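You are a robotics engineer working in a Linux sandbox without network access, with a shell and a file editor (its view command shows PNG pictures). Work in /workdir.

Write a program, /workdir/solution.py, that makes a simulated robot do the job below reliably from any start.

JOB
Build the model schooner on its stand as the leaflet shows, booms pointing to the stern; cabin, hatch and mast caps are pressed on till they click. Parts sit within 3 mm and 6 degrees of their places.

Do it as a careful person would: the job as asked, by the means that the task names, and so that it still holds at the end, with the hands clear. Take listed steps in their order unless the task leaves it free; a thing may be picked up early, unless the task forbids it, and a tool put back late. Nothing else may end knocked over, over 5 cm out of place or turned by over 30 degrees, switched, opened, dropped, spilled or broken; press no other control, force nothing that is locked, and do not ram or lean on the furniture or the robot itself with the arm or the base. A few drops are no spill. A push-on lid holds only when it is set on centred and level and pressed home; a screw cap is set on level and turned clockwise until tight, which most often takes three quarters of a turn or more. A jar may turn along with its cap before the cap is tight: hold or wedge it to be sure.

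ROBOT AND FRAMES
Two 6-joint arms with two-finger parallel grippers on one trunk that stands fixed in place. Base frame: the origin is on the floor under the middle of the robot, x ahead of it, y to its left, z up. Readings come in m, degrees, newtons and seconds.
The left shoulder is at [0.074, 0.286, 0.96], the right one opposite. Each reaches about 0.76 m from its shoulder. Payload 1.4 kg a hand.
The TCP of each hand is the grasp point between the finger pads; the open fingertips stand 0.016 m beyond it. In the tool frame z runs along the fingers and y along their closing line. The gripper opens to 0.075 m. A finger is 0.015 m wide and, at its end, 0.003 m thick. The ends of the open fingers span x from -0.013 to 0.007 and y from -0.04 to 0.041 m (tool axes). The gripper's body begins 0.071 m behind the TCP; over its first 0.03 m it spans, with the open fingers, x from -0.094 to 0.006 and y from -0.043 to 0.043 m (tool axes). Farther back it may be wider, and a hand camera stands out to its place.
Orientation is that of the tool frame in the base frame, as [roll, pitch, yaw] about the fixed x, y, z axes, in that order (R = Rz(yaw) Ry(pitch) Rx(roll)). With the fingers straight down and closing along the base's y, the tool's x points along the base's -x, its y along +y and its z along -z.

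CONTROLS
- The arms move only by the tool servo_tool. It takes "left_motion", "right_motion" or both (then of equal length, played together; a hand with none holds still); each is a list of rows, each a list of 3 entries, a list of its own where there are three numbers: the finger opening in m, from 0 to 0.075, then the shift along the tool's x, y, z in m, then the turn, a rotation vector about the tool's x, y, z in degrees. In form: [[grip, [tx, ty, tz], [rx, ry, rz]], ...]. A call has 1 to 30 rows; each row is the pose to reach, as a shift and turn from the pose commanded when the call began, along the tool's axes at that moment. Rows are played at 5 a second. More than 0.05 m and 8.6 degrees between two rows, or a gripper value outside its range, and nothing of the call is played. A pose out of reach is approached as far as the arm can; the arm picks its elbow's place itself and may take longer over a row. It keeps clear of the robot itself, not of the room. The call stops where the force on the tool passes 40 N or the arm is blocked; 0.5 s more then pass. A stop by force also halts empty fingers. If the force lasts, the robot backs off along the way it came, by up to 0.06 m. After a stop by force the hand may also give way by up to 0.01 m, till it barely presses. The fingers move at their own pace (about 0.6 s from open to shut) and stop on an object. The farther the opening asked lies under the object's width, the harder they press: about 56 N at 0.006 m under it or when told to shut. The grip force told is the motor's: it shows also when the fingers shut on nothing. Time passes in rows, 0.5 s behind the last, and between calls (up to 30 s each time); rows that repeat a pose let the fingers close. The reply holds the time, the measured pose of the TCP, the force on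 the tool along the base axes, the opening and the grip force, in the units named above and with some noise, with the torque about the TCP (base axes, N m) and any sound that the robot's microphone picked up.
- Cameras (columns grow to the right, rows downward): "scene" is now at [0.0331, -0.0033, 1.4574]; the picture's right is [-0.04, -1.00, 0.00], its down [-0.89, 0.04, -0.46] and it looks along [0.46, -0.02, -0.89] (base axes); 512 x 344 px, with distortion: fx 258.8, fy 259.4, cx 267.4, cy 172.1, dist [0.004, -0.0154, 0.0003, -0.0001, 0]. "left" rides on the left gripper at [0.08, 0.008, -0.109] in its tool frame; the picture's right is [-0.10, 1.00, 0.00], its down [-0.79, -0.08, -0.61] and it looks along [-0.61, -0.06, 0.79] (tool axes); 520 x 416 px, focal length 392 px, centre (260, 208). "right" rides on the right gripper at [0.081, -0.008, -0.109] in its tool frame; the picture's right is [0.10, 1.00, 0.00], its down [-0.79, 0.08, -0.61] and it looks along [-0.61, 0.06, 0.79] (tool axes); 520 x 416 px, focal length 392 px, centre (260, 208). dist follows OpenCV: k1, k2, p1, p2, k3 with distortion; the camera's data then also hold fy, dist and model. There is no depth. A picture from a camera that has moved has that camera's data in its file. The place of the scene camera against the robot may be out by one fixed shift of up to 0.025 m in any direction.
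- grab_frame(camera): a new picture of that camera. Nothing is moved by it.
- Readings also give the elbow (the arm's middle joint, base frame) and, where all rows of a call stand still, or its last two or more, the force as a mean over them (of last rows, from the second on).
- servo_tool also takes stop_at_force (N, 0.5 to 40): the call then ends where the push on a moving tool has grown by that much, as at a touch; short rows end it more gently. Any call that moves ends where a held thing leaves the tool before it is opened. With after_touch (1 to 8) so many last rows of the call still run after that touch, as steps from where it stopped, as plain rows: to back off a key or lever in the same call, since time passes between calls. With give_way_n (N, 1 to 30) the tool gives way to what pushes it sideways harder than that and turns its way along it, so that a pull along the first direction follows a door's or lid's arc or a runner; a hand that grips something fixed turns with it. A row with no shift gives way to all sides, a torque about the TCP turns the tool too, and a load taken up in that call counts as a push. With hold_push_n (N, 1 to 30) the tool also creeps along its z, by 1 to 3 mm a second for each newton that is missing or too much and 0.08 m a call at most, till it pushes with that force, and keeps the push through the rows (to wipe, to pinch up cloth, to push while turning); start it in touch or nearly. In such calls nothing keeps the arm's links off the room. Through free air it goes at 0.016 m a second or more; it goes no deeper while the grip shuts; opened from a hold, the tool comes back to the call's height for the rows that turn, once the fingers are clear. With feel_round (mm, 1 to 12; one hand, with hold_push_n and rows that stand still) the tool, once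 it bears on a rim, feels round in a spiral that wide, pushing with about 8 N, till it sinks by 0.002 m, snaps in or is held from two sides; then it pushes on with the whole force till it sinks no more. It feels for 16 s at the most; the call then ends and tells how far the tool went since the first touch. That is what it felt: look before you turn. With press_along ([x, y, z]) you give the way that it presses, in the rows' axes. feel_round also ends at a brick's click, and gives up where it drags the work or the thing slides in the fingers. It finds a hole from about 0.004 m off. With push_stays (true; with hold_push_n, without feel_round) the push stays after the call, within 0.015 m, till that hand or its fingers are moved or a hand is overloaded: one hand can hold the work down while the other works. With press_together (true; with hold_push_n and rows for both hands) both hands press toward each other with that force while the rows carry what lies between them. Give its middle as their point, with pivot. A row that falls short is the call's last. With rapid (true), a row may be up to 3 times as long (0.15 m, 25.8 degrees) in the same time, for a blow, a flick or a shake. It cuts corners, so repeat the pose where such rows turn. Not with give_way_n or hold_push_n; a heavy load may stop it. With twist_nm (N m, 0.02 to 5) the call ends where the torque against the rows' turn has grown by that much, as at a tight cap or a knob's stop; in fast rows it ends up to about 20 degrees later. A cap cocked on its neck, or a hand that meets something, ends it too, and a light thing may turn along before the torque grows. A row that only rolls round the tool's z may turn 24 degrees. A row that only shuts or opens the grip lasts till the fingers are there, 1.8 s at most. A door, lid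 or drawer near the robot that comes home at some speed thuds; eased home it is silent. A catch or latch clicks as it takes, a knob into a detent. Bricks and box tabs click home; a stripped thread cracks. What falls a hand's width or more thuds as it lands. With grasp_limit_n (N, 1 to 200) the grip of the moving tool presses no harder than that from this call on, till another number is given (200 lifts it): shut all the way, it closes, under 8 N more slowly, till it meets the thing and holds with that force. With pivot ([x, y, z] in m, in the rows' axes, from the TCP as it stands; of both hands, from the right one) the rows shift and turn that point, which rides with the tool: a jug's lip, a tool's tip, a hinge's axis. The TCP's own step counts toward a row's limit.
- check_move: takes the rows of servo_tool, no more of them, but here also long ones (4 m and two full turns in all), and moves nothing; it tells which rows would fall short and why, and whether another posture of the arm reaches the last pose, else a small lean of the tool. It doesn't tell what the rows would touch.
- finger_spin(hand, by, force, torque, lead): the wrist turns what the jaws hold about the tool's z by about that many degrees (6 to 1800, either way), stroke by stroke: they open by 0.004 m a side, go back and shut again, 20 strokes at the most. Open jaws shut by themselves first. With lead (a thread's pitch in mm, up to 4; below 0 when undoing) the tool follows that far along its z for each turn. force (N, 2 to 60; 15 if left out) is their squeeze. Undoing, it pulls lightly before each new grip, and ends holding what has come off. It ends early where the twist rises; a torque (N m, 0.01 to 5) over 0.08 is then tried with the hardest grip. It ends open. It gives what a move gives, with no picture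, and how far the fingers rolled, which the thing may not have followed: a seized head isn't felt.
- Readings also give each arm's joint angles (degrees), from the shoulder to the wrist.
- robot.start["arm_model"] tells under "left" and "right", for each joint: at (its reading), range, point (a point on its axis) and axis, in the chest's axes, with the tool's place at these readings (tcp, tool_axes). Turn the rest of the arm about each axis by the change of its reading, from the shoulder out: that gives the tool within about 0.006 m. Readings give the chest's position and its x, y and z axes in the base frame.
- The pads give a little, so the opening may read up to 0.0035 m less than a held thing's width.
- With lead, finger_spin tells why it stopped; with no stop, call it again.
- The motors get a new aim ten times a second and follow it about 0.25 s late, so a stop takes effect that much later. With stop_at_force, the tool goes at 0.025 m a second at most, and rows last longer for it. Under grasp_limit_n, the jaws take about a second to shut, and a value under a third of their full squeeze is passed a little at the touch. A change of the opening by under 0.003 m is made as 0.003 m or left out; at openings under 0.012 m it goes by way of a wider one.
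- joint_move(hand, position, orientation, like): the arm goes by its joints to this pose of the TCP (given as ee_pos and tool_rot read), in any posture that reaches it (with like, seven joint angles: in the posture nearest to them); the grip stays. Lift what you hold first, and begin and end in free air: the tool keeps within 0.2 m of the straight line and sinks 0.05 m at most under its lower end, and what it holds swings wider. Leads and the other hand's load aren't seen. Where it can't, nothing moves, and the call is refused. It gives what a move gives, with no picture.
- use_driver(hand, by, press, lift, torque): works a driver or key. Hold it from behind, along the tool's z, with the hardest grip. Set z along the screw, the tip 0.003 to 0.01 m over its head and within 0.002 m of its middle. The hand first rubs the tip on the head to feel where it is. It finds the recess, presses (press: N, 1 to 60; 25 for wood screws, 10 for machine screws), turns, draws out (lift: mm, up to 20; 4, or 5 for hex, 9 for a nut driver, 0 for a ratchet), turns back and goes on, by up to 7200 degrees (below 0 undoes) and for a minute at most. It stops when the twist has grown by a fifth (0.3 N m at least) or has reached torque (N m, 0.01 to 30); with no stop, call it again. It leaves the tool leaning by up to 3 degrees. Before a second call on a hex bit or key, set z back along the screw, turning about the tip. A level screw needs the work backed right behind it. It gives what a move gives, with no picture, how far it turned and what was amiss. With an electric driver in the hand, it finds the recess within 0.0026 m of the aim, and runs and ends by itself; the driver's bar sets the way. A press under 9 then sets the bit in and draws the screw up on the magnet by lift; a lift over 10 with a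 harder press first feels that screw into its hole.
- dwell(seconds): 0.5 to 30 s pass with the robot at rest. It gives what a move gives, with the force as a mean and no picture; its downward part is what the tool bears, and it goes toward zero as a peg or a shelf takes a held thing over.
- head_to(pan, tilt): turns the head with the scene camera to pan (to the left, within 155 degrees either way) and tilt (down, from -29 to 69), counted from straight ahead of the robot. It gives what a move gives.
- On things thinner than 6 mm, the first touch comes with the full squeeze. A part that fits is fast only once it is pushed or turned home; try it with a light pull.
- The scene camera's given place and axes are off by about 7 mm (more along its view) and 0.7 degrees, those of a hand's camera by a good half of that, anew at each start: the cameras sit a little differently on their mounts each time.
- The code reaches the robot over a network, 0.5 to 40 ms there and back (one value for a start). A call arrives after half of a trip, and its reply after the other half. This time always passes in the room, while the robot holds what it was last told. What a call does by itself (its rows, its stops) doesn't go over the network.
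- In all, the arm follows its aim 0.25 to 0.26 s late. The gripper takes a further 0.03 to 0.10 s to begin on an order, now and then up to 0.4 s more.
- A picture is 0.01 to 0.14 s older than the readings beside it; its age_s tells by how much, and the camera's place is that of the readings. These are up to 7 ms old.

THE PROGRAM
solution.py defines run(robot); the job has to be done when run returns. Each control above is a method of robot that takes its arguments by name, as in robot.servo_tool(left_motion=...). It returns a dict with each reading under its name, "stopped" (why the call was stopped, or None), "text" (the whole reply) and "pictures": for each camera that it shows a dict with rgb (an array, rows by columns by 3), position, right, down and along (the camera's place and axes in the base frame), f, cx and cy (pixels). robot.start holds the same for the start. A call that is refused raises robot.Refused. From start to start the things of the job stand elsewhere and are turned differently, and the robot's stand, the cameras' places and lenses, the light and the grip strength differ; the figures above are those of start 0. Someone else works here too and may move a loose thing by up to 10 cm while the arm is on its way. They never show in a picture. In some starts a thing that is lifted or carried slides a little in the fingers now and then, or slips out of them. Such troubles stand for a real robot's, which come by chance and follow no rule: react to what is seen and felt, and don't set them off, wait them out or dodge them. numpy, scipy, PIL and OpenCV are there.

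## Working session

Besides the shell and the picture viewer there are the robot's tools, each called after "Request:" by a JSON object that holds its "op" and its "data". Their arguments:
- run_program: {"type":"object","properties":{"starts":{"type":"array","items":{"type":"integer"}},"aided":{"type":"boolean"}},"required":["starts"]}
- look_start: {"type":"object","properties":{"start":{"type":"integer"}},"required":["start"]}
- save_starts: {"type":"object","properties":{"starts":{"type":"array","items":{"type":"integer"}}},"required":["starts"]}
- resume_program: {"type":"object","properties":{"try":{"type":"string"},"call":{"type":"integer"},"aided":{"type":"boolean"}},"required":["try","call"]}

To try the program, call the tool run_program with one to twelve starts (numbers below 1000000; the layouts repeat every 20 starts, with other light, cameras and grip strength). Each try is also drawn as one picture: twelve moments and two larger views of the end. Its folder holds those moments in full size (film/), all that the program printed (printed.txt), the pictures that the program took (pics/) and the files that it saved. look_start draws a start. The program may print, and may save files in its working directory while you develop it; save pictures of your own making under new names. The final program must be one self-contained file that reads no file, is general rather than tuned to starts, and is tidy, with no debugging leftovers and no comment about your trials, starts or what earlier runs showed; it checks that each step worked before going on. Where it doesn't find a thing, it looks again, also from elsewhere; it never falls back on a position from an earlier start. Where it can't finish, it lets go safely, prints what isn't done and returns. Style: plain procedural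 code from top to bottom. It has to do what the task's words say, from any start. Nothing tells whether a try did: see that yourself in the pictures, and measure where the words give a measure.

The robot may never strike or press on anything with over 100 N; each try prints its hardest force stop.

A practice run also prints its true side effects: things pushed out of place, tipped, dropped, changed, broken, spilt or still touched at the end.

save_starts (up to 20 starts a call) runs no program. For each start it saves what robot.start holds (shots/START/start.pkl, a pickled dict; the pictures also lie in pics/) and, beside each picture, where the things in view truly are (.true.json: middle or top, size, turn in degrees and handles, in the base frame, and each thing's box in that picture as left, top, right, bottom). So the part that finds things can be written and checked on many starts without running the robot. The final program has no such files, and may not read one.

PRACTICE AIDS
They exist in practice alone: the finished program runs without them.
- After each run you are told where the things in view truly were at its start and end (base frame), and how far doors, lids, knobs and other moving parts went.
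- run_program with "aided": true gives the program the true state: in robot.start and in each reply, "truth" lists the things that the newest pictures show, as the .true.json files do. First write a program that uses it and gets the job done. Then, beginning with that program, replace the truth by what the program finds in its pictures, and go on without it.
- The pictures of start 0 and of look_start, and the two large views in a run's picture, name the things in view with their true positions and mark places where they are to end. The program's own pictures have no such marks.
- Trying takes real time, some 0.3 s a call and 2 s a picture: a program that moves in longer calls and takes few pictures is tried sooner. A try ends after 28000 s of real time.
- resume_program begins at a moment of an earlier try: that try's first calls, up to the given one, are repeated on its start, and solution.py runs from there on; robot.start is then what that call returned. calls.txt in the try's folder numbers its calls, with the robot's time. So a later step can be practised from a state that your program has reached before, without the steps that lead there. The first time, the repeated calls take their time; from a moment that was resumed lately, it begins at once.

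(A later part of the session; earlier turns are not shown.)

```bash
cd /workdir; cat src/a_geom.py src/b_parts.py
```

```text
"""Builds the model schooner on its stand with a two-armed robot."""
import itertools
import math

import cv2
import numpy as np
from scipy.linalg import block_diag
from scipy.spatial import ConvexHull
from scipy.spatial.transform import Rotation

MM = 0.001
DEG = np.pi / 180
X, Y, Z = np.eye(3)


class Record:
    """Named values that belong together."""

    def __init__(self, **values):
        vars(self).update(values)


class Trouble(Exception):
    """A step didn't work as planned."""


# ---------------------------------------------------------------- poses

def turn(vector):
    return cv2.Rodrigues(np.asarray(vector, float))[0]


def turn_of(matrix):
    sine = np.array([matrix[2, 1] - matrix[1, 2], matrix[0, 2] - matrix[2, 0], matrix[1, 0] - matrix[0, 1]]) / 2
    size, cosine = np.linalg.norm(sine), (np.trace(matrix) - 1) / 2
    if cosine < -0.9:
        return Rotation.from_matrix(matrix).as_rotvec()
    return sine * (np.arctan2(size, cosine) / size if size > 1e-12 else 1)


def frame(place=(0, 0, 0), axes=None):
    pose = np.eye(4)
    pose[:3, 3] = place
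    if axes is not None:
        pose[:3, :3] = axes
    return pose


def inverse(pose):
    return frame(-pose[:3, :3].T @ pose[:3, 3], pose[:3, :3].T)


def carry(pose, points):
    return np.asarray(points) @ pose[:3, :3].T + pose[:3, 3]


def shifted(pose, shift):
    return frame(pose[:3, 3] + shift, pose[:3, :3])


def nudged(pose, step):
    """The pose shifted by step[:3] and turned by step[3:], along the axes it is given in."""
    return frame(pose[:3, 3] + step[:3], turn(step[3:]) @ pose[:3, :3])


def step_between(start, end):
    return np.concatenate([end[:3, 3] - start[:3, 3], turn_of(end[:3, :3] @ start[:3, :3].T)])


def lever(arm):
    """Turns a nudge about one point into the same nudge about a point that far from it."""
    matrix = np.eye(6)
    matrix[:3, 3:] = [[0, arm[2], -arm[1]], [-arm[2], 0, arm[0]], [arm[1], -arm[0], 0]]
    return matrix


def both(axes):
    """Turns both halves of a nudge by these axes."""
    matrix = np.zeros((6, 6))
    matrix[:3, :3] = matrix[3:, 3:] = axes
    return matrix


def norm(vector):
    return float(np.linalg.norm(vector))


def unit(vector):
    return np.asarray(vector, float) / max(norm(vector), 1e-12)


def heading(vector):
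    return np.arctan2(vector[1], vector[0])


def wrap(angle):
    return (angle + np.pi) % (2 * np.pi) - np.pi


def spread(shift_mm, turn_deg):
    """The covariance of a pose from the standard deviations of its three shifts and three turns."""
    return np.diag(np.concatenate([np.broadcast_to(shift_mm, 3) * MM, np.broadcast_to(turn_deg, 3) * DEG]) ** 2)


# ---------------------------------------------------------------- shapes, given in mm

def box(xs, ys, zs):
    return np.array(list(itertools.product(xs, ys, zs)), float)


def lathe(profile, at=(0, 0), sides=20):
    """Corner points of a round body from its (height, radius) profile."""
    angles = (np.arange(sides) + 0.5) * 2 * np.pi / sides
    grow = 2 / (1 + np.cos(np.pi / sides))
    return np.array([(at[0] + grow * r * np.cos(a), at[1] + grow * r * np.sin(a), z) for z, r in profile for a in angles])


def square(profile, at=(0, 0)):
    return np.vstack([box((at[0] - r, at[0] + r), (at[1] - r, at[1] + r), (z,)) for z, r in profile])


def rod(start, end, radius):
    axis = np.subtract(end, start)
    axes = Rotation.align_vectors([axis], [Z])[0].as_matrix()
    return lathe([(0, radius), (norm(axis), radius)], sides=10) @ axes.T + start


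def ring_mark(centre, radius, normal=Z, corners=16):
    """Outline of a hole or a painted spot; with four corners it is a square of that half width."""
    angles = (np.arange(corners) + 0.5) * 2 * np.pi / corners
    first = X if abs(normal[0]) < 0.5 else Y
    radius = radius * (2 ** 0.5 if corners == 4 else 1.01)
    points = centre + radius * (np.outer(np.cos(angles), first) + np.outer(np.sin(angles), np.cross(normal, first)))
    return points, np.asarray(normal, float)


def skin_points(hull, pitch):
    """Points spread over the faces of a convex hull, each with its normal."""
    random, triangles = np.random.default_rng(0), hull.points[hull.simplices]
    areas = np.linalg.norm(np.cross(triangles[:, 1] - triangles[:, 0], triangles[:, 2] - triangles[:, 0]), axis=1)
    picks = random.choice(len(areas), min(math.ceil(hull.area / pitch ** 2), 400), p=areas / areas.sum())
    return [(random.dirichlet(np.ones(3)) @ triangles[k], hull.equations[k, :3]) for k in picks]


def make_shape(bodies, marks=(), step=2.0, creases=True):
    """A shape from convex bodies (points, colour) and dark marks, with points along all edges."""
    edges, solids, skin = [], [], []
    for points, colour in bodies:
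        hull = ConvexHull(points)
        planes, face = np.unique(hull.equations.round(5) + 0.0, axis=0, return_inverse=True)
        face = face.ravel()
        for i, (corners, beside) in enumerate(zip(hull.simplices, hull.neighbors)):
            for k, j in enumerate(beside):
                if j > i and face[i] != face[j]:
                    a, b = np.delete(corners, k)
                    first, second = planes[face[i], :3], planes[face[j], :3]
                    edges.append((points[a], points[b], first, second, int(creases and first @ second < 0.75), len(solids)))
        skin += [(*point * MM, *normal, len(solids)) for point, normal in skin_points(hull, 1.6 * step)]
        solids.append(Record(points=points[hull.vertices] * MM, planes=planes * (1, 1, 1, MM), colour=colour))
    for points, normal in marks:
        edges += [(a, b, normal, normal, 2, -1) for a, b in zip(points, np.roll(points, -1, 0))]
    rows = []
    for a, b, first, second, kind, owner in edges:
        length = norm(b - a)
        pitch = min(step, 2.0) if kind == 2 else step
        count = max(1, round(length / pitch))
        for t in (np.arange(count) + 0.5) / count:
            rows.append([*(a + t * (b - a)) * MM, *(b - a) / length, *first, *second, kind, min(1, length / pitch), owner])
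    rows = np.array(rows)
    corners = np.vstack([solid.points for solid in solids])
    centre = (corners.min(0) + corners.max(0)) / 2
    shape = Record(solids=solids, marks=[(points * MM, normal) for points, normal in marks], corners=corners,
                   centre=centre, radius=np.linalg.norm(corners - centre, axis=1).max(),
                   planes=np.vstack([solid.planes for solid in solids]),
                   starts=np.cumsum([0] + [len(solid.planes) for solid in solids[:-1]]))
    heights = np.maximum.reduceat(rows[:, :3] @ shape.planes[:, :3].T + shape.planes[:, 3], shape.starts, axis=1)
    owners = rows[:, 14].astype(int)
    alike = np.array([[i != j and a.colour == b.colour for j, b in enumerate(solids)] for i, a in enumerate(solids)])
    seams = ((heights < 0.05 * MM) & alike[owners]).any(1) & (owners >= 0)
    rows = rows[(heights.min(1) > -0.2 * MM) & ~seams]
    shape.points, shape.tangents, shape.first, shape.second = (rows[:, k:k + 3] for k in (0, 3, 6, 9))
    shape.kinds, shape.shares, shape.owners = rows[:, 12], rows[:, 13], rows[:, 14].astype(int)
    shape.skin = np.array(skin)
    cloud = np.vstack([corners, shape.points])
    shape.cloud = cloud[np.unique(np.floor(cloud / (min(step, 3) * MM)), axis=0, return_index=True)[1]]
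    return shape


def clearance(shape, points):
    """A lower bound of each point's distance from the shape; negative inside."""
    heights = points @ shape.planes[:, :3].T + shape.planes[:, 3]
    return np.maximum.reduceat(heights, shape.starts, axis=1).min(1)


def hidden_by(shape, points, eye, margin):
    """Which points the shape, grown by the margin, hides from the eye."""
    rays = eye - points
    along = np.clip(((shape.centre - points) * rays).sum(1) / (rays * rays).sum(1), 0, 1)
    near = np.linalg.norm(points + along[:, None] * rays - shape.centre, axis=1) < shape.radius + 2 * MM
    hidden = np.zeros(len(points), bool)
    if near.any():
        a = points[near] @ shape.planes[:, :3].T + shape.planes[:, 3] - margin
        drop = a - (shape.planes[:, :3] @ eye + shape.planes[:, 3] - margin)
        crossing = a / np.where(np.abs(drop) < 1e-12, 1e-12, drop)
        enter = np.maximum.reduceat(np.where(drop >= 0, crossing, 0), shape.starts, axis=1)
        leave = np.minimum.reduceat(np.where(drop < 0, crossing, 1), shape.starts, axis=1)
        hidden[near] = (np.maximum(enter, 0) < np.minimum(leave, 1)).any(1)
    return hidden


# ---------------------------------------------------------------- the kit, in mm; x points to the bow

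TABLE = 0.74
TRAY_TOP = TABLE + 24 * MM
STATIONS = np.array([0, 0.076, 0.162, 0.293, 0.48, 0.631, 0.736, 0.818, 0.893, 1])
BEAMS = np.array([0.563, 0.709, 0.849, 0.972, 1, 0.966, 0.854, 0.685, 0.459, 0.037])
STERN_PIN, MAIN_MAST, FORE_MAST = -72.0, -36.0, 40.0
KEEL_LEVEL, PIN_TOP, COLLAR, MAST_TOP = 27, 107.8, 26.3, 128
PIN_HOLES = [(STERN_PIN, 0, 3.9, 16), (0, 0, 2.9, 16)]
MAST_HOLES = [(MAIN_MAST, 0, 3.9, 16), (FORE_MAST, 0, 3.9, 16)]
PEG_HOLES = [(-114.5, 0, 2.95, 4), (66, 12, 2.7, 16), (66, -12, 2.7, 16), (91, 0, 2.95, 4), (112, 0, 2.95, 4)]
PLANKS = {  # underside and top as (stern, length, beam), thickness, colour, holes
    "keel": ((-91, 150, 18), (-99.9, 179.4, 25.9), 12, "black", PIN_HOLES),
    "red plank": ((-100.2, 179, 24), (-110.7, 209.8, 42.7), 12, "red", PIN_HOLES),
    "white plank": ((-111.2, 209.7, 42), (-120.2, 234, 52.7), 12, "white", PIN_HOLES),
    "yellow plank": ((-119, 232, 51), (-126.9, 251.3, 56.3), 12, "yellow", PIN_HOLES),
    "blue plank": ((-126.4, 249.5, 55), (-132, 263.9, 57.9), 12, "blue", PIN_HOLES + MAST_HOLES),
    "deck": ((-131.5, 262.5, 58.3), (-133.8, 268.3, 58.9), 10, "pale wood", PIN_HOLES + MAST_HOLES + PEG_HOLES),
}
ROUND_PEG = (lathe([(-9, 1.7), (-8, 2.45), (0, 2.45)]), "wood")
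SQUARE_PEG = (square([(-9, 1.6), (-8, 2.6), (0, 2.6)]), "wood")
TRAY_HOLES = [(-140, 0, 2.95, 4), (-195, -5, 2.95, 4), (-140, -45, 2.7, 16), (-140, -90, 2.7, 16)]


def hole_marks(holes, level):
    return [ring_mark((x, y, level), radius, Z, corners) for x, y, radius, corners in holes]


def plank_shape(underside, top, thickness, colour, holes):
    outline = [(stern + t * length, side * b * beam / 2, z) for t, b in zip(STATIONS, BEAMS) for side in (-1, 1)
               for (stern, length, beam), z in ((underside, 0), (top, thickness))]
    return make_shape([(np.array(outline), colour)], hole_marks(holes, thickness), step=4)


def house_shape(length, width, height, roof, walls, top, hole, portholes=()):
    """A deckhouse whose roof stands out all round, with the hole for a pin in its underside."""
    bodies = [(box((1 - length / 2, length / 2 - 1), (0.9 - width / 2, width / 2 - 0.9), (0, height - roof)), walls),
              (box((-length / 2, length / 2), (-width / 2, width / 2), (height - roof, height)), top)]
    marks = [ring_mark((x, side * (width / 2 - 0.9), 8.5), 2.4, side * Y) for x in portholes for side in (1, -1)]
    return make_shape(bodies, marks + [ring_mark((0, 0, 0), hole, -Z)])


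def cloth(corners):
    return np.array([(x, y, z) for x, z in corners for y in (-1.1, 1.1)]), "cloth"


def gaff_shape(boom, peak, height):
    bodies = [(lathe([(0, 6.85), (77.6, 6.85)]), "cloth"), cloth([(-5, 4), (-boom, 4), (-peak, height), (-5, 72)]),
              (rod((-6, 0, 3.4), (-boom - 1, 0, 3.4), 1.3), "wood"), (rod((-6, 0, 72.4), (-peak, 0, height), 1.85), "wood")]
    return make_shape(bodies, [ring_mark((0, 0, 77.6), 4), ring_mark((0, 0, 0), 4, -Z)], step=2.5)


def helm_shape():
    spokes = [(np.cos(a), np.sin(a)) for a in np.arange(4) * 45 * DEG]
    wheel = [(rod((-7.4, -10 * a, 12 - 10 * b), (-7.4, 10 * a, 12 + 10 * b), 0.8), "brass") for a, b in spokes]
    wheel.append((lathe([(-8.4, 7.5), (-6.5, 7.5)])[:, (2, 1, 0)] + (0, 0, 12), "brass"))
    shape = make_shape([(square([(0, 5.4), (16, 5.4)]), "wood"), SQUARE_PEG, *wheel], step=1.5)
    shape.shares *= np.where(shape.owners < 2, 1, 0.3)
    return shape


SHAPES = {name: plank_shape(*sizes) for name, sizes in PLANKS.items()} | {
    "stand": make_shape([(box((-105.5, 93.5), (-41.8, 41.8), (0, 14.8)), "dark wood")]
                        + [(lathe([(14.8, 7.6), (KEEL_LEVEL, 7.6)], (x, 0)), "brass") for x in (STERN_PIN, 0)]
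                        + [(lathe([(KEEL_LEVEL, r), (105.5, r), (PIN_TOP, r - 1.4)], (x, 0)), "wood")
                           for x, r in ((STERN_PIN, 3.8), (0, 2.75))], step=3),
    "tray": make_shape([(np.vstack([box((-272, 22), (-180, 30), (-24, 0)), box((-275, 25), (-177, 27), (-24, 0))]), "pale wood"),
                        (lathe([(0, 3.5), (27, 3.5)], (-65, -70)), "wood")], hole_marks(TRAY_HOLES, 0), step=5),
    "cabin": house_shape(37.8, 33.5, 17.8, 2.5, "white", "red", 3.7, (-8, 8)),
    "hatch": house_shape(27.5, 31.3, 12.8, 1.8, "green", "green", 2.9),
    "bowsprit": make_shape([(np.vstack([box((-11.9, 12.5), (-5.05, 5.05), (0, 9.9)), box((56,), (-2.55, 2.55), (0, 9.9))]), "white"),
                            SQUARE_PEG], step=1.5),
    "cask": make_shape([(lathe([(0, 5.7), (3.7, 6.85), (13, 6.85), (16.7, 5.7)]), "dark wood"), ROUND_PEG], step=1.5),
    "helm": helm_shape(),
    "mast": make_shape([(lathe([(0, 6.25), (COLLAR, 6.25)]), "wood"), (lathe([(-21, 2.7), (-19.5, 3.75), (0, 3.75)]), "wood"),
                        (lathe([(COLLAR, 3.75), (MAST_TOP - 1.7, 3.75), (MAST_TOP - 0.3, 2.4)]), "wood")]),
    "jib": make_shape([(square([(0, 5.4), (25, 5.4)]), "wood"), SQUARE_PEG, cloth([(-23.3, 24.9), (59, 24.9), (-29.3, 112)]),
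                       (rod((-24, 0, 24), (59.5, 0, 24), 1.3), "wood")], step=2.5),
    "small gaff": gaff_shape(58, 43, 94.8),
    "large gaff": gaff_shape(88, 65.3, 103.8),
    "cap": make_shape([(lathe([(0, 7.3), (7.1, 7.3), (11.4, 7), (14.6, 3.3)]), "brass")], [ring_mark((0, 0, 0), 3.9, -Z)], step=1.5),
}
SHAPES["leaflet"] = make_shape([(box((0, 2), (-212, 212), (1, 301)) @ turn(Y * 30.5 * DEG).T, "white")], step=10)
RESTS = {  # the ways a part lies on a flat top besides upright, as turns in degrees
    "cask": [(0, 96, 0), (180, 0, 0)], "cap": [(0, 90, 0), (180, 0, 0)], "helm": [(0, -90, 0), (0, 90, 0)],
    "bowsprit": [(0, 9, 0), (90, 0, 0), (-90, 0, 0), (180, 0, 0)], "mast": [(0, 91.5, 0)],
    "cabin": [(86, 0, 0), (0, 86, 0), (180, 0, 0)], "hatch": [(84, 0, 0), (0, 84, 0), (180, 0, 0)],
    "jib": [(93, 0, 0), (-93, 0, 0)], "small gaff": [(90, 0, 0), (-90, 0, 0)], "large gaff": [(90, 0, 0), (-90, 0, 0)]}
NEVER_UPRIGHT = ("helm", "bowsprit", "mast", "jib")
ROUND = ("cask", "cap", "mast")
SEATS = {  # part, what it sits on, where on that, how far it slides on or in, and the step of the leaflet
    name: (name, "stand", (0, 0, KEEL_LEVEL + 12 * k), PIN_TOP - KEEL_LEVEL - 12 * k, 2 + k) for k, name in enumerate(PLANKS)} | {
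    "cabin": ("cabin", "deck", (STERN_PIN, 0, 10), 11, 8), "hatch": ("hatch", "deck", (0, 0, 10), 11, 8),
    "helm": ("helm", "deck", (-114.5, 0, 10), 9, 9), "bowsprit": ("bowsprit", "deck", (112, 0, 10), 9, 9),
    "port cask": ("cask", "deck", (66, 12, 10), 9, 9), "starboard cask": ("cask", "deck", (66, -12, 10), 9, 9),
    "main mast": ("mast", "deck", (MAIN_MAST, 0, 10), 21, 10), "foremast": ("mast", "deck", (FORE_MAST, 0, 10), 21, 10),
    "large gaff": ("large gaff", "main mast", (0, 0, COLLAR), MAST_TOP - COLLAR, 11),
    "small gaff": ("small gaff", "foremast", (0, 0, COLLAR), MAST_TOP - COLLAR, 11), "jib": ("jib", "deck", (91, 0, 10), 9, 11),
    "main cap": ("cap", "main mast", (0, 0, MAST_TOP - 10), 10, 12), "fore cap": ("cap", "foremast", (0, 0, MAST_TOP - 10), 10, 12)}
CLICKING = ("cabin", "hatch", "cap")
TRAY_SEATS = [("mast", (0, 0), 21), ("mast", (0, -55), 21), ("jib", (0, -120), 9), ("small gaff", (-65, -160), 27)]


def rests_of(name):
    return [turn(np.array(rest) * DEG) for rest in [(0, 0, 0)] * (name not in NEVER_UPRIGHT) + RESTS.get(name, [])]


def resting(name, axes, place):
    """The pose of a part, turned that way, whose middle is over this place on a flat top."""
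    shape = SHAPES[name]
    return frame(place - (*(axes @ shape.centre)[:2], (shape.corners @ axes[2]).min()), axes)
```

```bash
cd /workdir; cat src/c_arm.py src/d_vision.py
```

```text
# ---------------------------------------------------------------- the arms

HANDS = ("left", "right")
SIDE = {"left": 1, "right": -1}
OTHER = {"left": "right", "right": "left"}
SHOULDERS = {hand: frame((0.06, 0.3 * SIDE[hand], 0.96)) for hand in HANDS}
UPPER_ARM, FOREARM, WRIST = 0.264, (0.245, 0, 0.06), 0.074
JOINTS = [((0, 0, 0), Z), ((0.02, 0, 0), Y), ((0, 0, UPPER_ARM), Y), (FOREARM, Y), ((WRIST, 0, 0), Z), ((0, 0, 0), X)]
FLANGE = frame((0.1664, 0, -0.044), turn(Y * 90 * DEG))
LOWEST, HIGHEST = np.array([[-100, -70, -62, -84, -84, -114], [100, 110, 80, 84, 84, 114]]) * DEG
LEVERS = np.array([0.55, 0.55, 0.45, 0.27, 0.2, 0.12])
MASSES = [(1, 1.47, (0, 0, 0.132)), (2, 0.98, (0.122, 0, 0.03)), (3, 0.87, (0.066, 0, 0)), (5, 0.8, (0.075, 0, -0.012))]
FRICTION = np.array([0.2, 0.5, 0.3, 0.33, 0.3, 0.3]) * DEG
PARKED = np.array([0, -25, 5, 35, 0, 0]) * DEG
DOWN = turn(Y * np.pi)
OPEN = 0.075


def camera_mount(hand):
    along = unit((-0.61, -0.0598 * SIDE[hand], 0.79))
    right = unit(np.cross(np.cross(along, (-0.0975 * SIDE[hand], 0.9952, 0)), along))
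    return frame((0.08, 0.008 * SIDE[hand], -0.109), np.array([right, np.cross(along, right), along]).T)


def link_poses(base, q):
    """The poses of the six links and of the tool."""
    poses = [base]
    for (offset, axis), angle in zip(JOINTS, q):
        poses.append(poses[-1] @ frame(offset, turn(axis * angle)))
    return [*poses[1:], poses[-1] @ FLANGE]


def joints_for(base, tool):
    """The joint angles for a pose of the tool, or for many; beyond its reach the arm is stretched toward it."""
    x, y, z, _ = np.moveaxis(inverse(base) @ tool @ inverse(FLANGE), (-2, -1), (0, 1))
    yaw = np.arctan2(y[3], x[3])
    ahead, aside = np.cos(yaw) * x + np.sin(yaw) * y, np.cos(yaw) * y - np.sin(yaw) * x
    pitch = np.arctan2(-z[0], ahead[0])
    out, up = ahead[3] - JOINTS[1][0][0] - WRIST * np.cos(pitch), z[3] + WRIST * np.sin(pitch)
    length = math.hypot(*FOREARM)
    bend = np.arccos(np.clip((out ** 2 + up ** 2 - UPPER_ARM ** 2 - length ** 2) / (2 * UPPER_ARM * length), -1, 1))
    shoulder = np.arctan2(out, up) - np.arctan2(length * np.sin(bend), UPPER_ARM + length * np.cos(bend))
    elbow = bend - math.atan2(FOREARM[0], FOREARM[2])
    return np.stack([yaw, shoulder, elbow, wrap(pitch - shoulder - elbow),
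                     np.arctan2(aside[0], np.hypot(aside[1], aside[2])), np.arctan2(-aside[2], aside[1])], -1)


def joint_effects(q):
    """How each joint nudges the tool, and the weight that each joint bears."""
    poses = link_poses(np.eye(4), q)
    axes = np.array([pose[:3, :3] @ axis for pose, (_, axis) in zip(poses, JOINTS)])
    points = np.array([pose[:3, 3] for pose in poses[:6]])
    torques = sum((np.arange(6) <= link) * (np.cross(carry(poses[link], centre) - points, -9.81 * mass * Z) * axes).sum(1)
                  for link, mass, centre in MASSES)
    return np.vstack([np.cross(axes, poses[6][:3, 3] - points).T, axes.T]), torques


def finger_bodies(side, opening=0.0):
    levels = [(16, -5, 0, 0, 2.7), (-11, -32, 0, 1.2, 7.6), (-47, -70, 3, 6, 22.6), (-64, -94, 4, 6, 25)]
    sections = [np.array([(7, front, z), (7, outer, z), (heel, back, z), (heel, outer, z)]) + Y * opening / 2
                for z, heel, front, back, outer in levels]
    return [(np.vstack(pair) * (1, side, 1), "black") for pair in zip(sections, sections[1:])]


def block(xs, ys, zs, step=15):
    return make_shape([(box(xs, ys, zs), "black")], step=step)


FINGERS = {side: make_shape(finger_bodies(side), step=5) for side in (1, -1)}
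OPEN_FINGERS = make_shape(finger_bodies(1, OPEN / MM) + finger_bodies(-1, OPEN / MM), creases=False)
OPEN_FINGERS.shares *= OPEN_FINGERS.points[:, 2] > -44 * MM
PALM = block((-94, 9), (-45, 45), (-100, -62))
MOTOR = block((-82, -6), (-38, 38), (-200, -100))
CAMERA_STALK = {hand: block((0, 101), (8 * SIDE[hand] - 15, 8 * SIDE[hand] + 15), (-138, -99)) for hand in HANDS}
LINKS = {1: block((-35, 35), (-45, 45), (0, 300), 30), 2: block((-35, 280), (-42, 42), (0, 95), 30),
         3: block((-35, 108), (-45, 45), (-38, 85), 30)}
PLATFORM = (block((-200, 164), (-424, 424), (800, 867), 12), np.eye(4))


def gripper(tool, opening):
    """The fingers and the palm of a hand, as (shape, pose) pairs."""
    return [(FINGERS[side], tool @ frame(Y * side * opening / 2)) for side in (1, -1)] + [(PALM, tool)]


# ---------------------------------------------------------------- fitting shapes to pictures

def make_view(picture):
    """A picture without distortion; its pose and what blocks its sight are set by the caller."""
    rgb, focal, centre = picture["rgb"], picture["f"], np.array([picture["cx"], picture["cy"]]) - 0.5
    if "dist" in picture:
        old = np.array([[focal, 0, centre[0]], [0, picture["fy"], centre[1]], [0, 0, 1]])
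        new = np.array([[focal, 0, centre[0]], [0, focal, centre[1]], [0, 0, 1]])
        rgb = cv2.undistort(rgb, old, np.asarray(picture["dist"], float), None, new)
    axes = Rotation.from_matrix(np.array([picture["right"], picture["down"], picture["along"]]).T).as_matrix()
    return Record(rgb=rgb, image=cv2.GaussianBlur(rgb.astype(np.float32), (0, 0), 0.6), focal=focal, centre=centre,
                  size=np.array(rgb.shape[1::-1]), pose=frame(picture["position"], axes), blockers=[])


def project(view, points):
    local = (np.asarray(points) - view.pose[:3, 3]) @ view.pose[:3, :3]
    return local[..., :2] / np.maximum(local[..., 2:], 1e-3) * view.focal + view.centre


def on_level(view, pixels, height):
    """Where the rays through these pixels meet the level plane at that height."""
    flat = (np.asarray(pixels, float) - view.centre) / view.focal
    rays = np.concatenate([flat, np.ones_like(flat[..., :1])], -1) @ view.pose[:3, :3].T
    return view.pose[:3, 3] + rays * (height - view.pose[2, 3]) / np.minimum(rays[..., 2:], -1e-3)


def pixels_at(image, pixels):
    pixels = np.asarray(pixels, np.float32)
    return cv2.remap(image, pixels[..., 0], pixels[..., 1], cv2.INTER_LINEAR, borderMode=cv2.BORDER_REPLICATE)


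def in_the_way(view, points):
    """The blockers that may come between the camera and these points."""
    if not view.blockers or not len(points):
        return []
    middle, eye = points.mean(0), view.pose[:3, 3]
    centres = np.array([pose[:3, :3] @ shape.centre + pose[:3, 3] for shape, pose in view.blockers]) - eye
    along = np.clip(centres @ (middle - eye) / norm(middle - eye) ** 2, 0, 1)
    aside = np.linalg.norm(centres - along[:, None] * (middle - eye), axis=1) - np.linalg.norm(points - middle, axis=1).max()
    return [blocker for blocker, distance in zip(view.blockers, aside) if distance < blocker[0].radius + 0.01]


def in_sight(view, points, margin=0.6 * MM):
    pixels = project(view, points)
    seen = ((pixels > 3) & (pixels < view.size - 4)).all(1)
    for shape, pose in in_the_way(view, points[seen]):
        if seen.any():
            back = inverse(pose)
            seen[seen] = ~hidden_by(shape, carry(back, points[seen]), carry(back, view.pose[:3, 3]), margin)
    return seen


def visible_edges(shape, pose, view):
    """Edge points of the shape that the view shows: their indices, pixels and picture normals."""
    eye = carry(inverse(pose), view.pose[:3, 3])
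    rays = eye - shape.points
    rays /= np.linalg.norm(rays, axis=1, keepdims=True)
    first, second = (rays * shape.first).sum(1), (rays * shape.second).sum(1)
    outline = (first > 0) != (second > 0)
    index = np.flatnonzero(outline | ((shape.kinds > 0) & (first > 0.12) & (second > 0.12)))
    index = index[in_sight(view, carry(pose, shape.points[index]))]
    index = index[~hidden_by(shape, shape.points[index], eye, -0.15 * MM)]
    pixels = project(view, carry(pose, shape.points[index]))
    along = project(view, carry(pose, shape.points[index] + shape.tangents[index] * MM)) - pixels
    length = np.linalg.norm(along, axis=1, keepdims=True) + 1e-9
    depth = np.linalg.norm(eye - shape.points[index], axis=1)
    weights = shape.shares[index] * np.minimum(1, length[:, 0] * depth / (view.focal * MM))
    weights *= np.where(outline[index] | (shape.kinds[index] == 2), 1, 0.5)
    return Record(index=index, pixels=pixels, normals=along[:, ::-1] * (1, -1) / length, weights=weights)


def edge_profiles(view, edges, reach):
    """Edge strength, 0 to 1, across each edge point from -reach to reach pixels in half pixels."""
    offsets = np.arange(-2 * reach - 2, 2 * reach + 3) / 2
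    across = edges.pixels[:, None] + offsets[:, None] * edges.normals[:, None]
    along = (edges.normals[:, ::-1] * (1, -1))[:, None] * 1.3
    left, middle, right = (pixels_at(view.image, across + k * along) for k in (-1, 0, 1))
    colours = (left + middle + right) / 3
    level = np.sqrt(colours[:, 2:-2].mean(2) + 15)
    normal = np.linalg.norm(colours[:, 4:] - colours[:, :-4], axis=2)
    lengthwise = np.linalg.norm(right - left, axis=2)[:, 2:-2]
    return np.maximum(normal - 0.35 * lengthwise, 0) / level


def edge_candidates(view, edges, reach):
    """Up to three likely places of each edge along its normal, with their strengths."""
    strength = edge_profiles(view, edges, reach)
    low, middle, high = strength[:, :-2], strength[:, 1:-1], strength[:, 2:]
    peaks = np.where((middle >= low) & (middle > high), middle, 0)
    best = np.argsort(-peaks, axis=1)[:, :3]
    low, middle, high, peaks = (np.take_along_axis(a, best, 1) for a in (low, middle, high, peaks))
    fraction = np.clip((low - high) / np.minimum(2 * (low - 2 * middle + high), -1e-6), -0.5, 0.5)
    relative = np.sqrt(peaks / (peaks[:, :1] + 1e-6))
    return (best + 1 + fraction) / 2 - reach, peaks ** 2 / (peaks ** 2 + 1.0) * relative


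def edge_slopes(view, pose, points, normals):
    """How far each edge point moves along its picture normal with each part of a nudge of the pose."""
    arms = points @ pose[:3, :3].T
    local = (arms + pose[:3, 3] - view.pose[:3, 3]) @ view.pose[:3, :3]
    rate = np.column_stack([normals, -(normals * local[:, :2]).sum(1) / local[:, 2]]) * (view.focal / local[:, 2:])
    rate = rate @ view.pose[:3, :3].T
    return np.hstack([rate, np.cross(arms, rate)])


def fit_shape(shape, guess, view, doubt, reaches=(6, 3, 2), start=None):
    """The pose near the guess that lays the shape's edges on those in the view."""
    pose = guess if start is None else start
    prior = np.linalg.inv(doubt)
    fit = Record(pose=pose, support=0.0, count=0.0, information=np.zeros((6, 6)), pull=np.zeros(6))
    for reach in reaches:
        edges = visible_edges(shape, pose, view)
        if edges.weights.sum() < 2:
            break
        places, strengths = edge_candidates(view, edges, reach)
        points, rows = shape.points[edges.index], np.arange(len(places))
        for width in np.maximum(reach * np.array([0.6, 0.4, 0.3, 0.22]), 0.7):
            gaps = places - ((project(view, carry(pose, points)) - edges.pixels) * edges.normals).sum(1)[:, None]
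            votes = strengths / (1 + (gaps / width) ** 2) ** 2
            pick = votes.argmax(1)
            weights = votes[rows, pick] * edges.weights
            fit.count, fit.support = edges.weights.sum(), weights.sum() / edges.weights.sum()
            weights *= 6 / (1 + weights.sum() / 30)
            slopes = edge_slopes(view, pose, points, edges.normals)
            fit.information, fit.pull = slopes.T @ (slopes * weights[:, None]), slopes.T @ (weights * gaps[rows, pick])
            step = np.linalg.solve(fit.information + prior, fit.pull + prior @ step_between(pose, guess))
            fit.pull -= fit.information @ step
            fit.pose = pose = nudged(pose, step)
    return fit


def edge_field(image, blur):
    """For each pixel how strongly an edge runs in which direction, as three numbers."""
    image = cv2.GaussianBlur(image, (0, 0), 0.7 * blur)
    level = np.sqrt(image.mean(2) + 15)[..., None]
    dx, dy = (cv2.Sobel(image, -1, *order) * (blur / 4) / level for order in ((1, 0), (0, 1)))
    field = np.dstack([(dx * dx).sum(2), (dx * dy).sum(2), (dy * dy).sum(2)])
    return field / (field[..., :1] + field[..., 2:] + 3.0)


def windows(field, reach):
    """The square round each pixel of the field."""
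    padded = np.pad(np.atleast_3d(field), ((reach, reach), (reach, reach), (0, 0)))
    return np.lib.stride_tricks.sliding_window_view(padded, (2 * reach + 1,) * 2, axis=(0, 1))


def edge_scores(squares, edges):
    """How much edge is found under these edge points, for each shift of them."""
    (u, v), (a, b) = edges.pixels.round().astype(int).T, edges.normals.T
    return np.tensordot(np.float32([a * a - 0.3, 2 * a * b, b * b - 0.3] * edges.weights).T, squares[v, u], 2)


def peak_of(scores):
    return np.array(np.unravel_index(scores.argmax(), scores.shape)[::-1])


def best_shift(view, things, reach):
    """The shift in the picture that best lays the edges of these (shape, pose) pairs on the picture's."""
    squares = windows(edge_field(view.image, max(1, reach / 16)), reach)
    return peak_of(sum(edge_scores(squares, visible_edges(shape, pose, view)) for shape, pose in things)) - reach


PALETTE = {  # logarithms of red over green, of green over blue and of the brightness; how much the saturation varies
    "black": (0.05, 0.05, 4.5, 0), "red": (0.8, 0.11, 4.74, 0.2), "white": (0.05, 0.09, 5.35, 0),
    "yellow": (0.19, 1.15, 4.96, 0.2), "blue": (-0.28, -0.42, 4.7, 0.25), "green": (-0.42, 0.52, 4.76, 0.2),
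    "pale wood": (0.23, 0.46, 4.97, 0.05), "wood": (0.44, 0.55, 4.6, 0.15), "dark wood": (0.41, 0.31, 4.2, 0.15),
    "brass": (0.35, 0.95, 4.7, 0.22), "cloth": (0.07, 0.14, 5.25, 0), "table": (0.22, 0.3, 4.73, 0.05)}


def likeness(pixels, colour):
    """How well these pixels go with a colour in any light, from 0 to 1."""
    red, green, blue = np.moveaxis(np.log(pixels + 12), -1, 0)
    *mean, varies = PALETTE[colour]
    ways = np.array([(0.05, 0.08, -0.42), (varies * mean[0], varies * mean[1], 0)])
    off = np.stack([red - green, green - blue, (red + green + blue) / 3], -1) - mean - 0.5 * ways[0]
    return np.exp(-(off @ np.linalg.inv(np.diag([0.06, 0.07, 0.2]) ** 2 + ways.T @ ways) * off).sum(-1) / 2)


def colour_share(pixels, colour):
    """How sure it is that these pixels have that colour and don't show the table or the tray."""
    own = likeness(pixels, colour)
    return np.float32(own / (own + 0.02 + sum(likeness(pixels, other) for other in ("table", "pale wood") if other != colour)))


def visible_skin(shape, pose, view):
    """The pixels of surface points that the view shows, and their colours."""
    eye = carry(inverse(pose), view.pose[:3, 3])
    rays = eye - shape.skin[:, :3]
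    facing = (rays * shape.skin[:, 3:6]).sum(1) / np.linalg.norm(rays, axis=1)
    skin = shape.skin[facing > 0.15 + 0.7 * (np.arange(len(rays)) * 0.618 % 1)]
    skin = skin[in_sight(view, carry(pose, skin[:, :3])) & ~hidden_by(shape, skin[:, :3], eye, -0.15 * MM)]
    return project(view, carry(pose, skin[:, :3])), np.array([solid.colour for solid in shape.solids])[skin[:, 6].astype(int)]


def tint(shape, pose, view):
    """The share of the shape's surface that has its colour in the view."""
    pixels, colours = visible_skin(shape, pose, view)
    shares = [colour_share(pixels_at(view.image, pixels[colours == colour][None]), colour).sum() for colour in set(colours)]
    return sum(shares) / max(len(pixels), 1)
```

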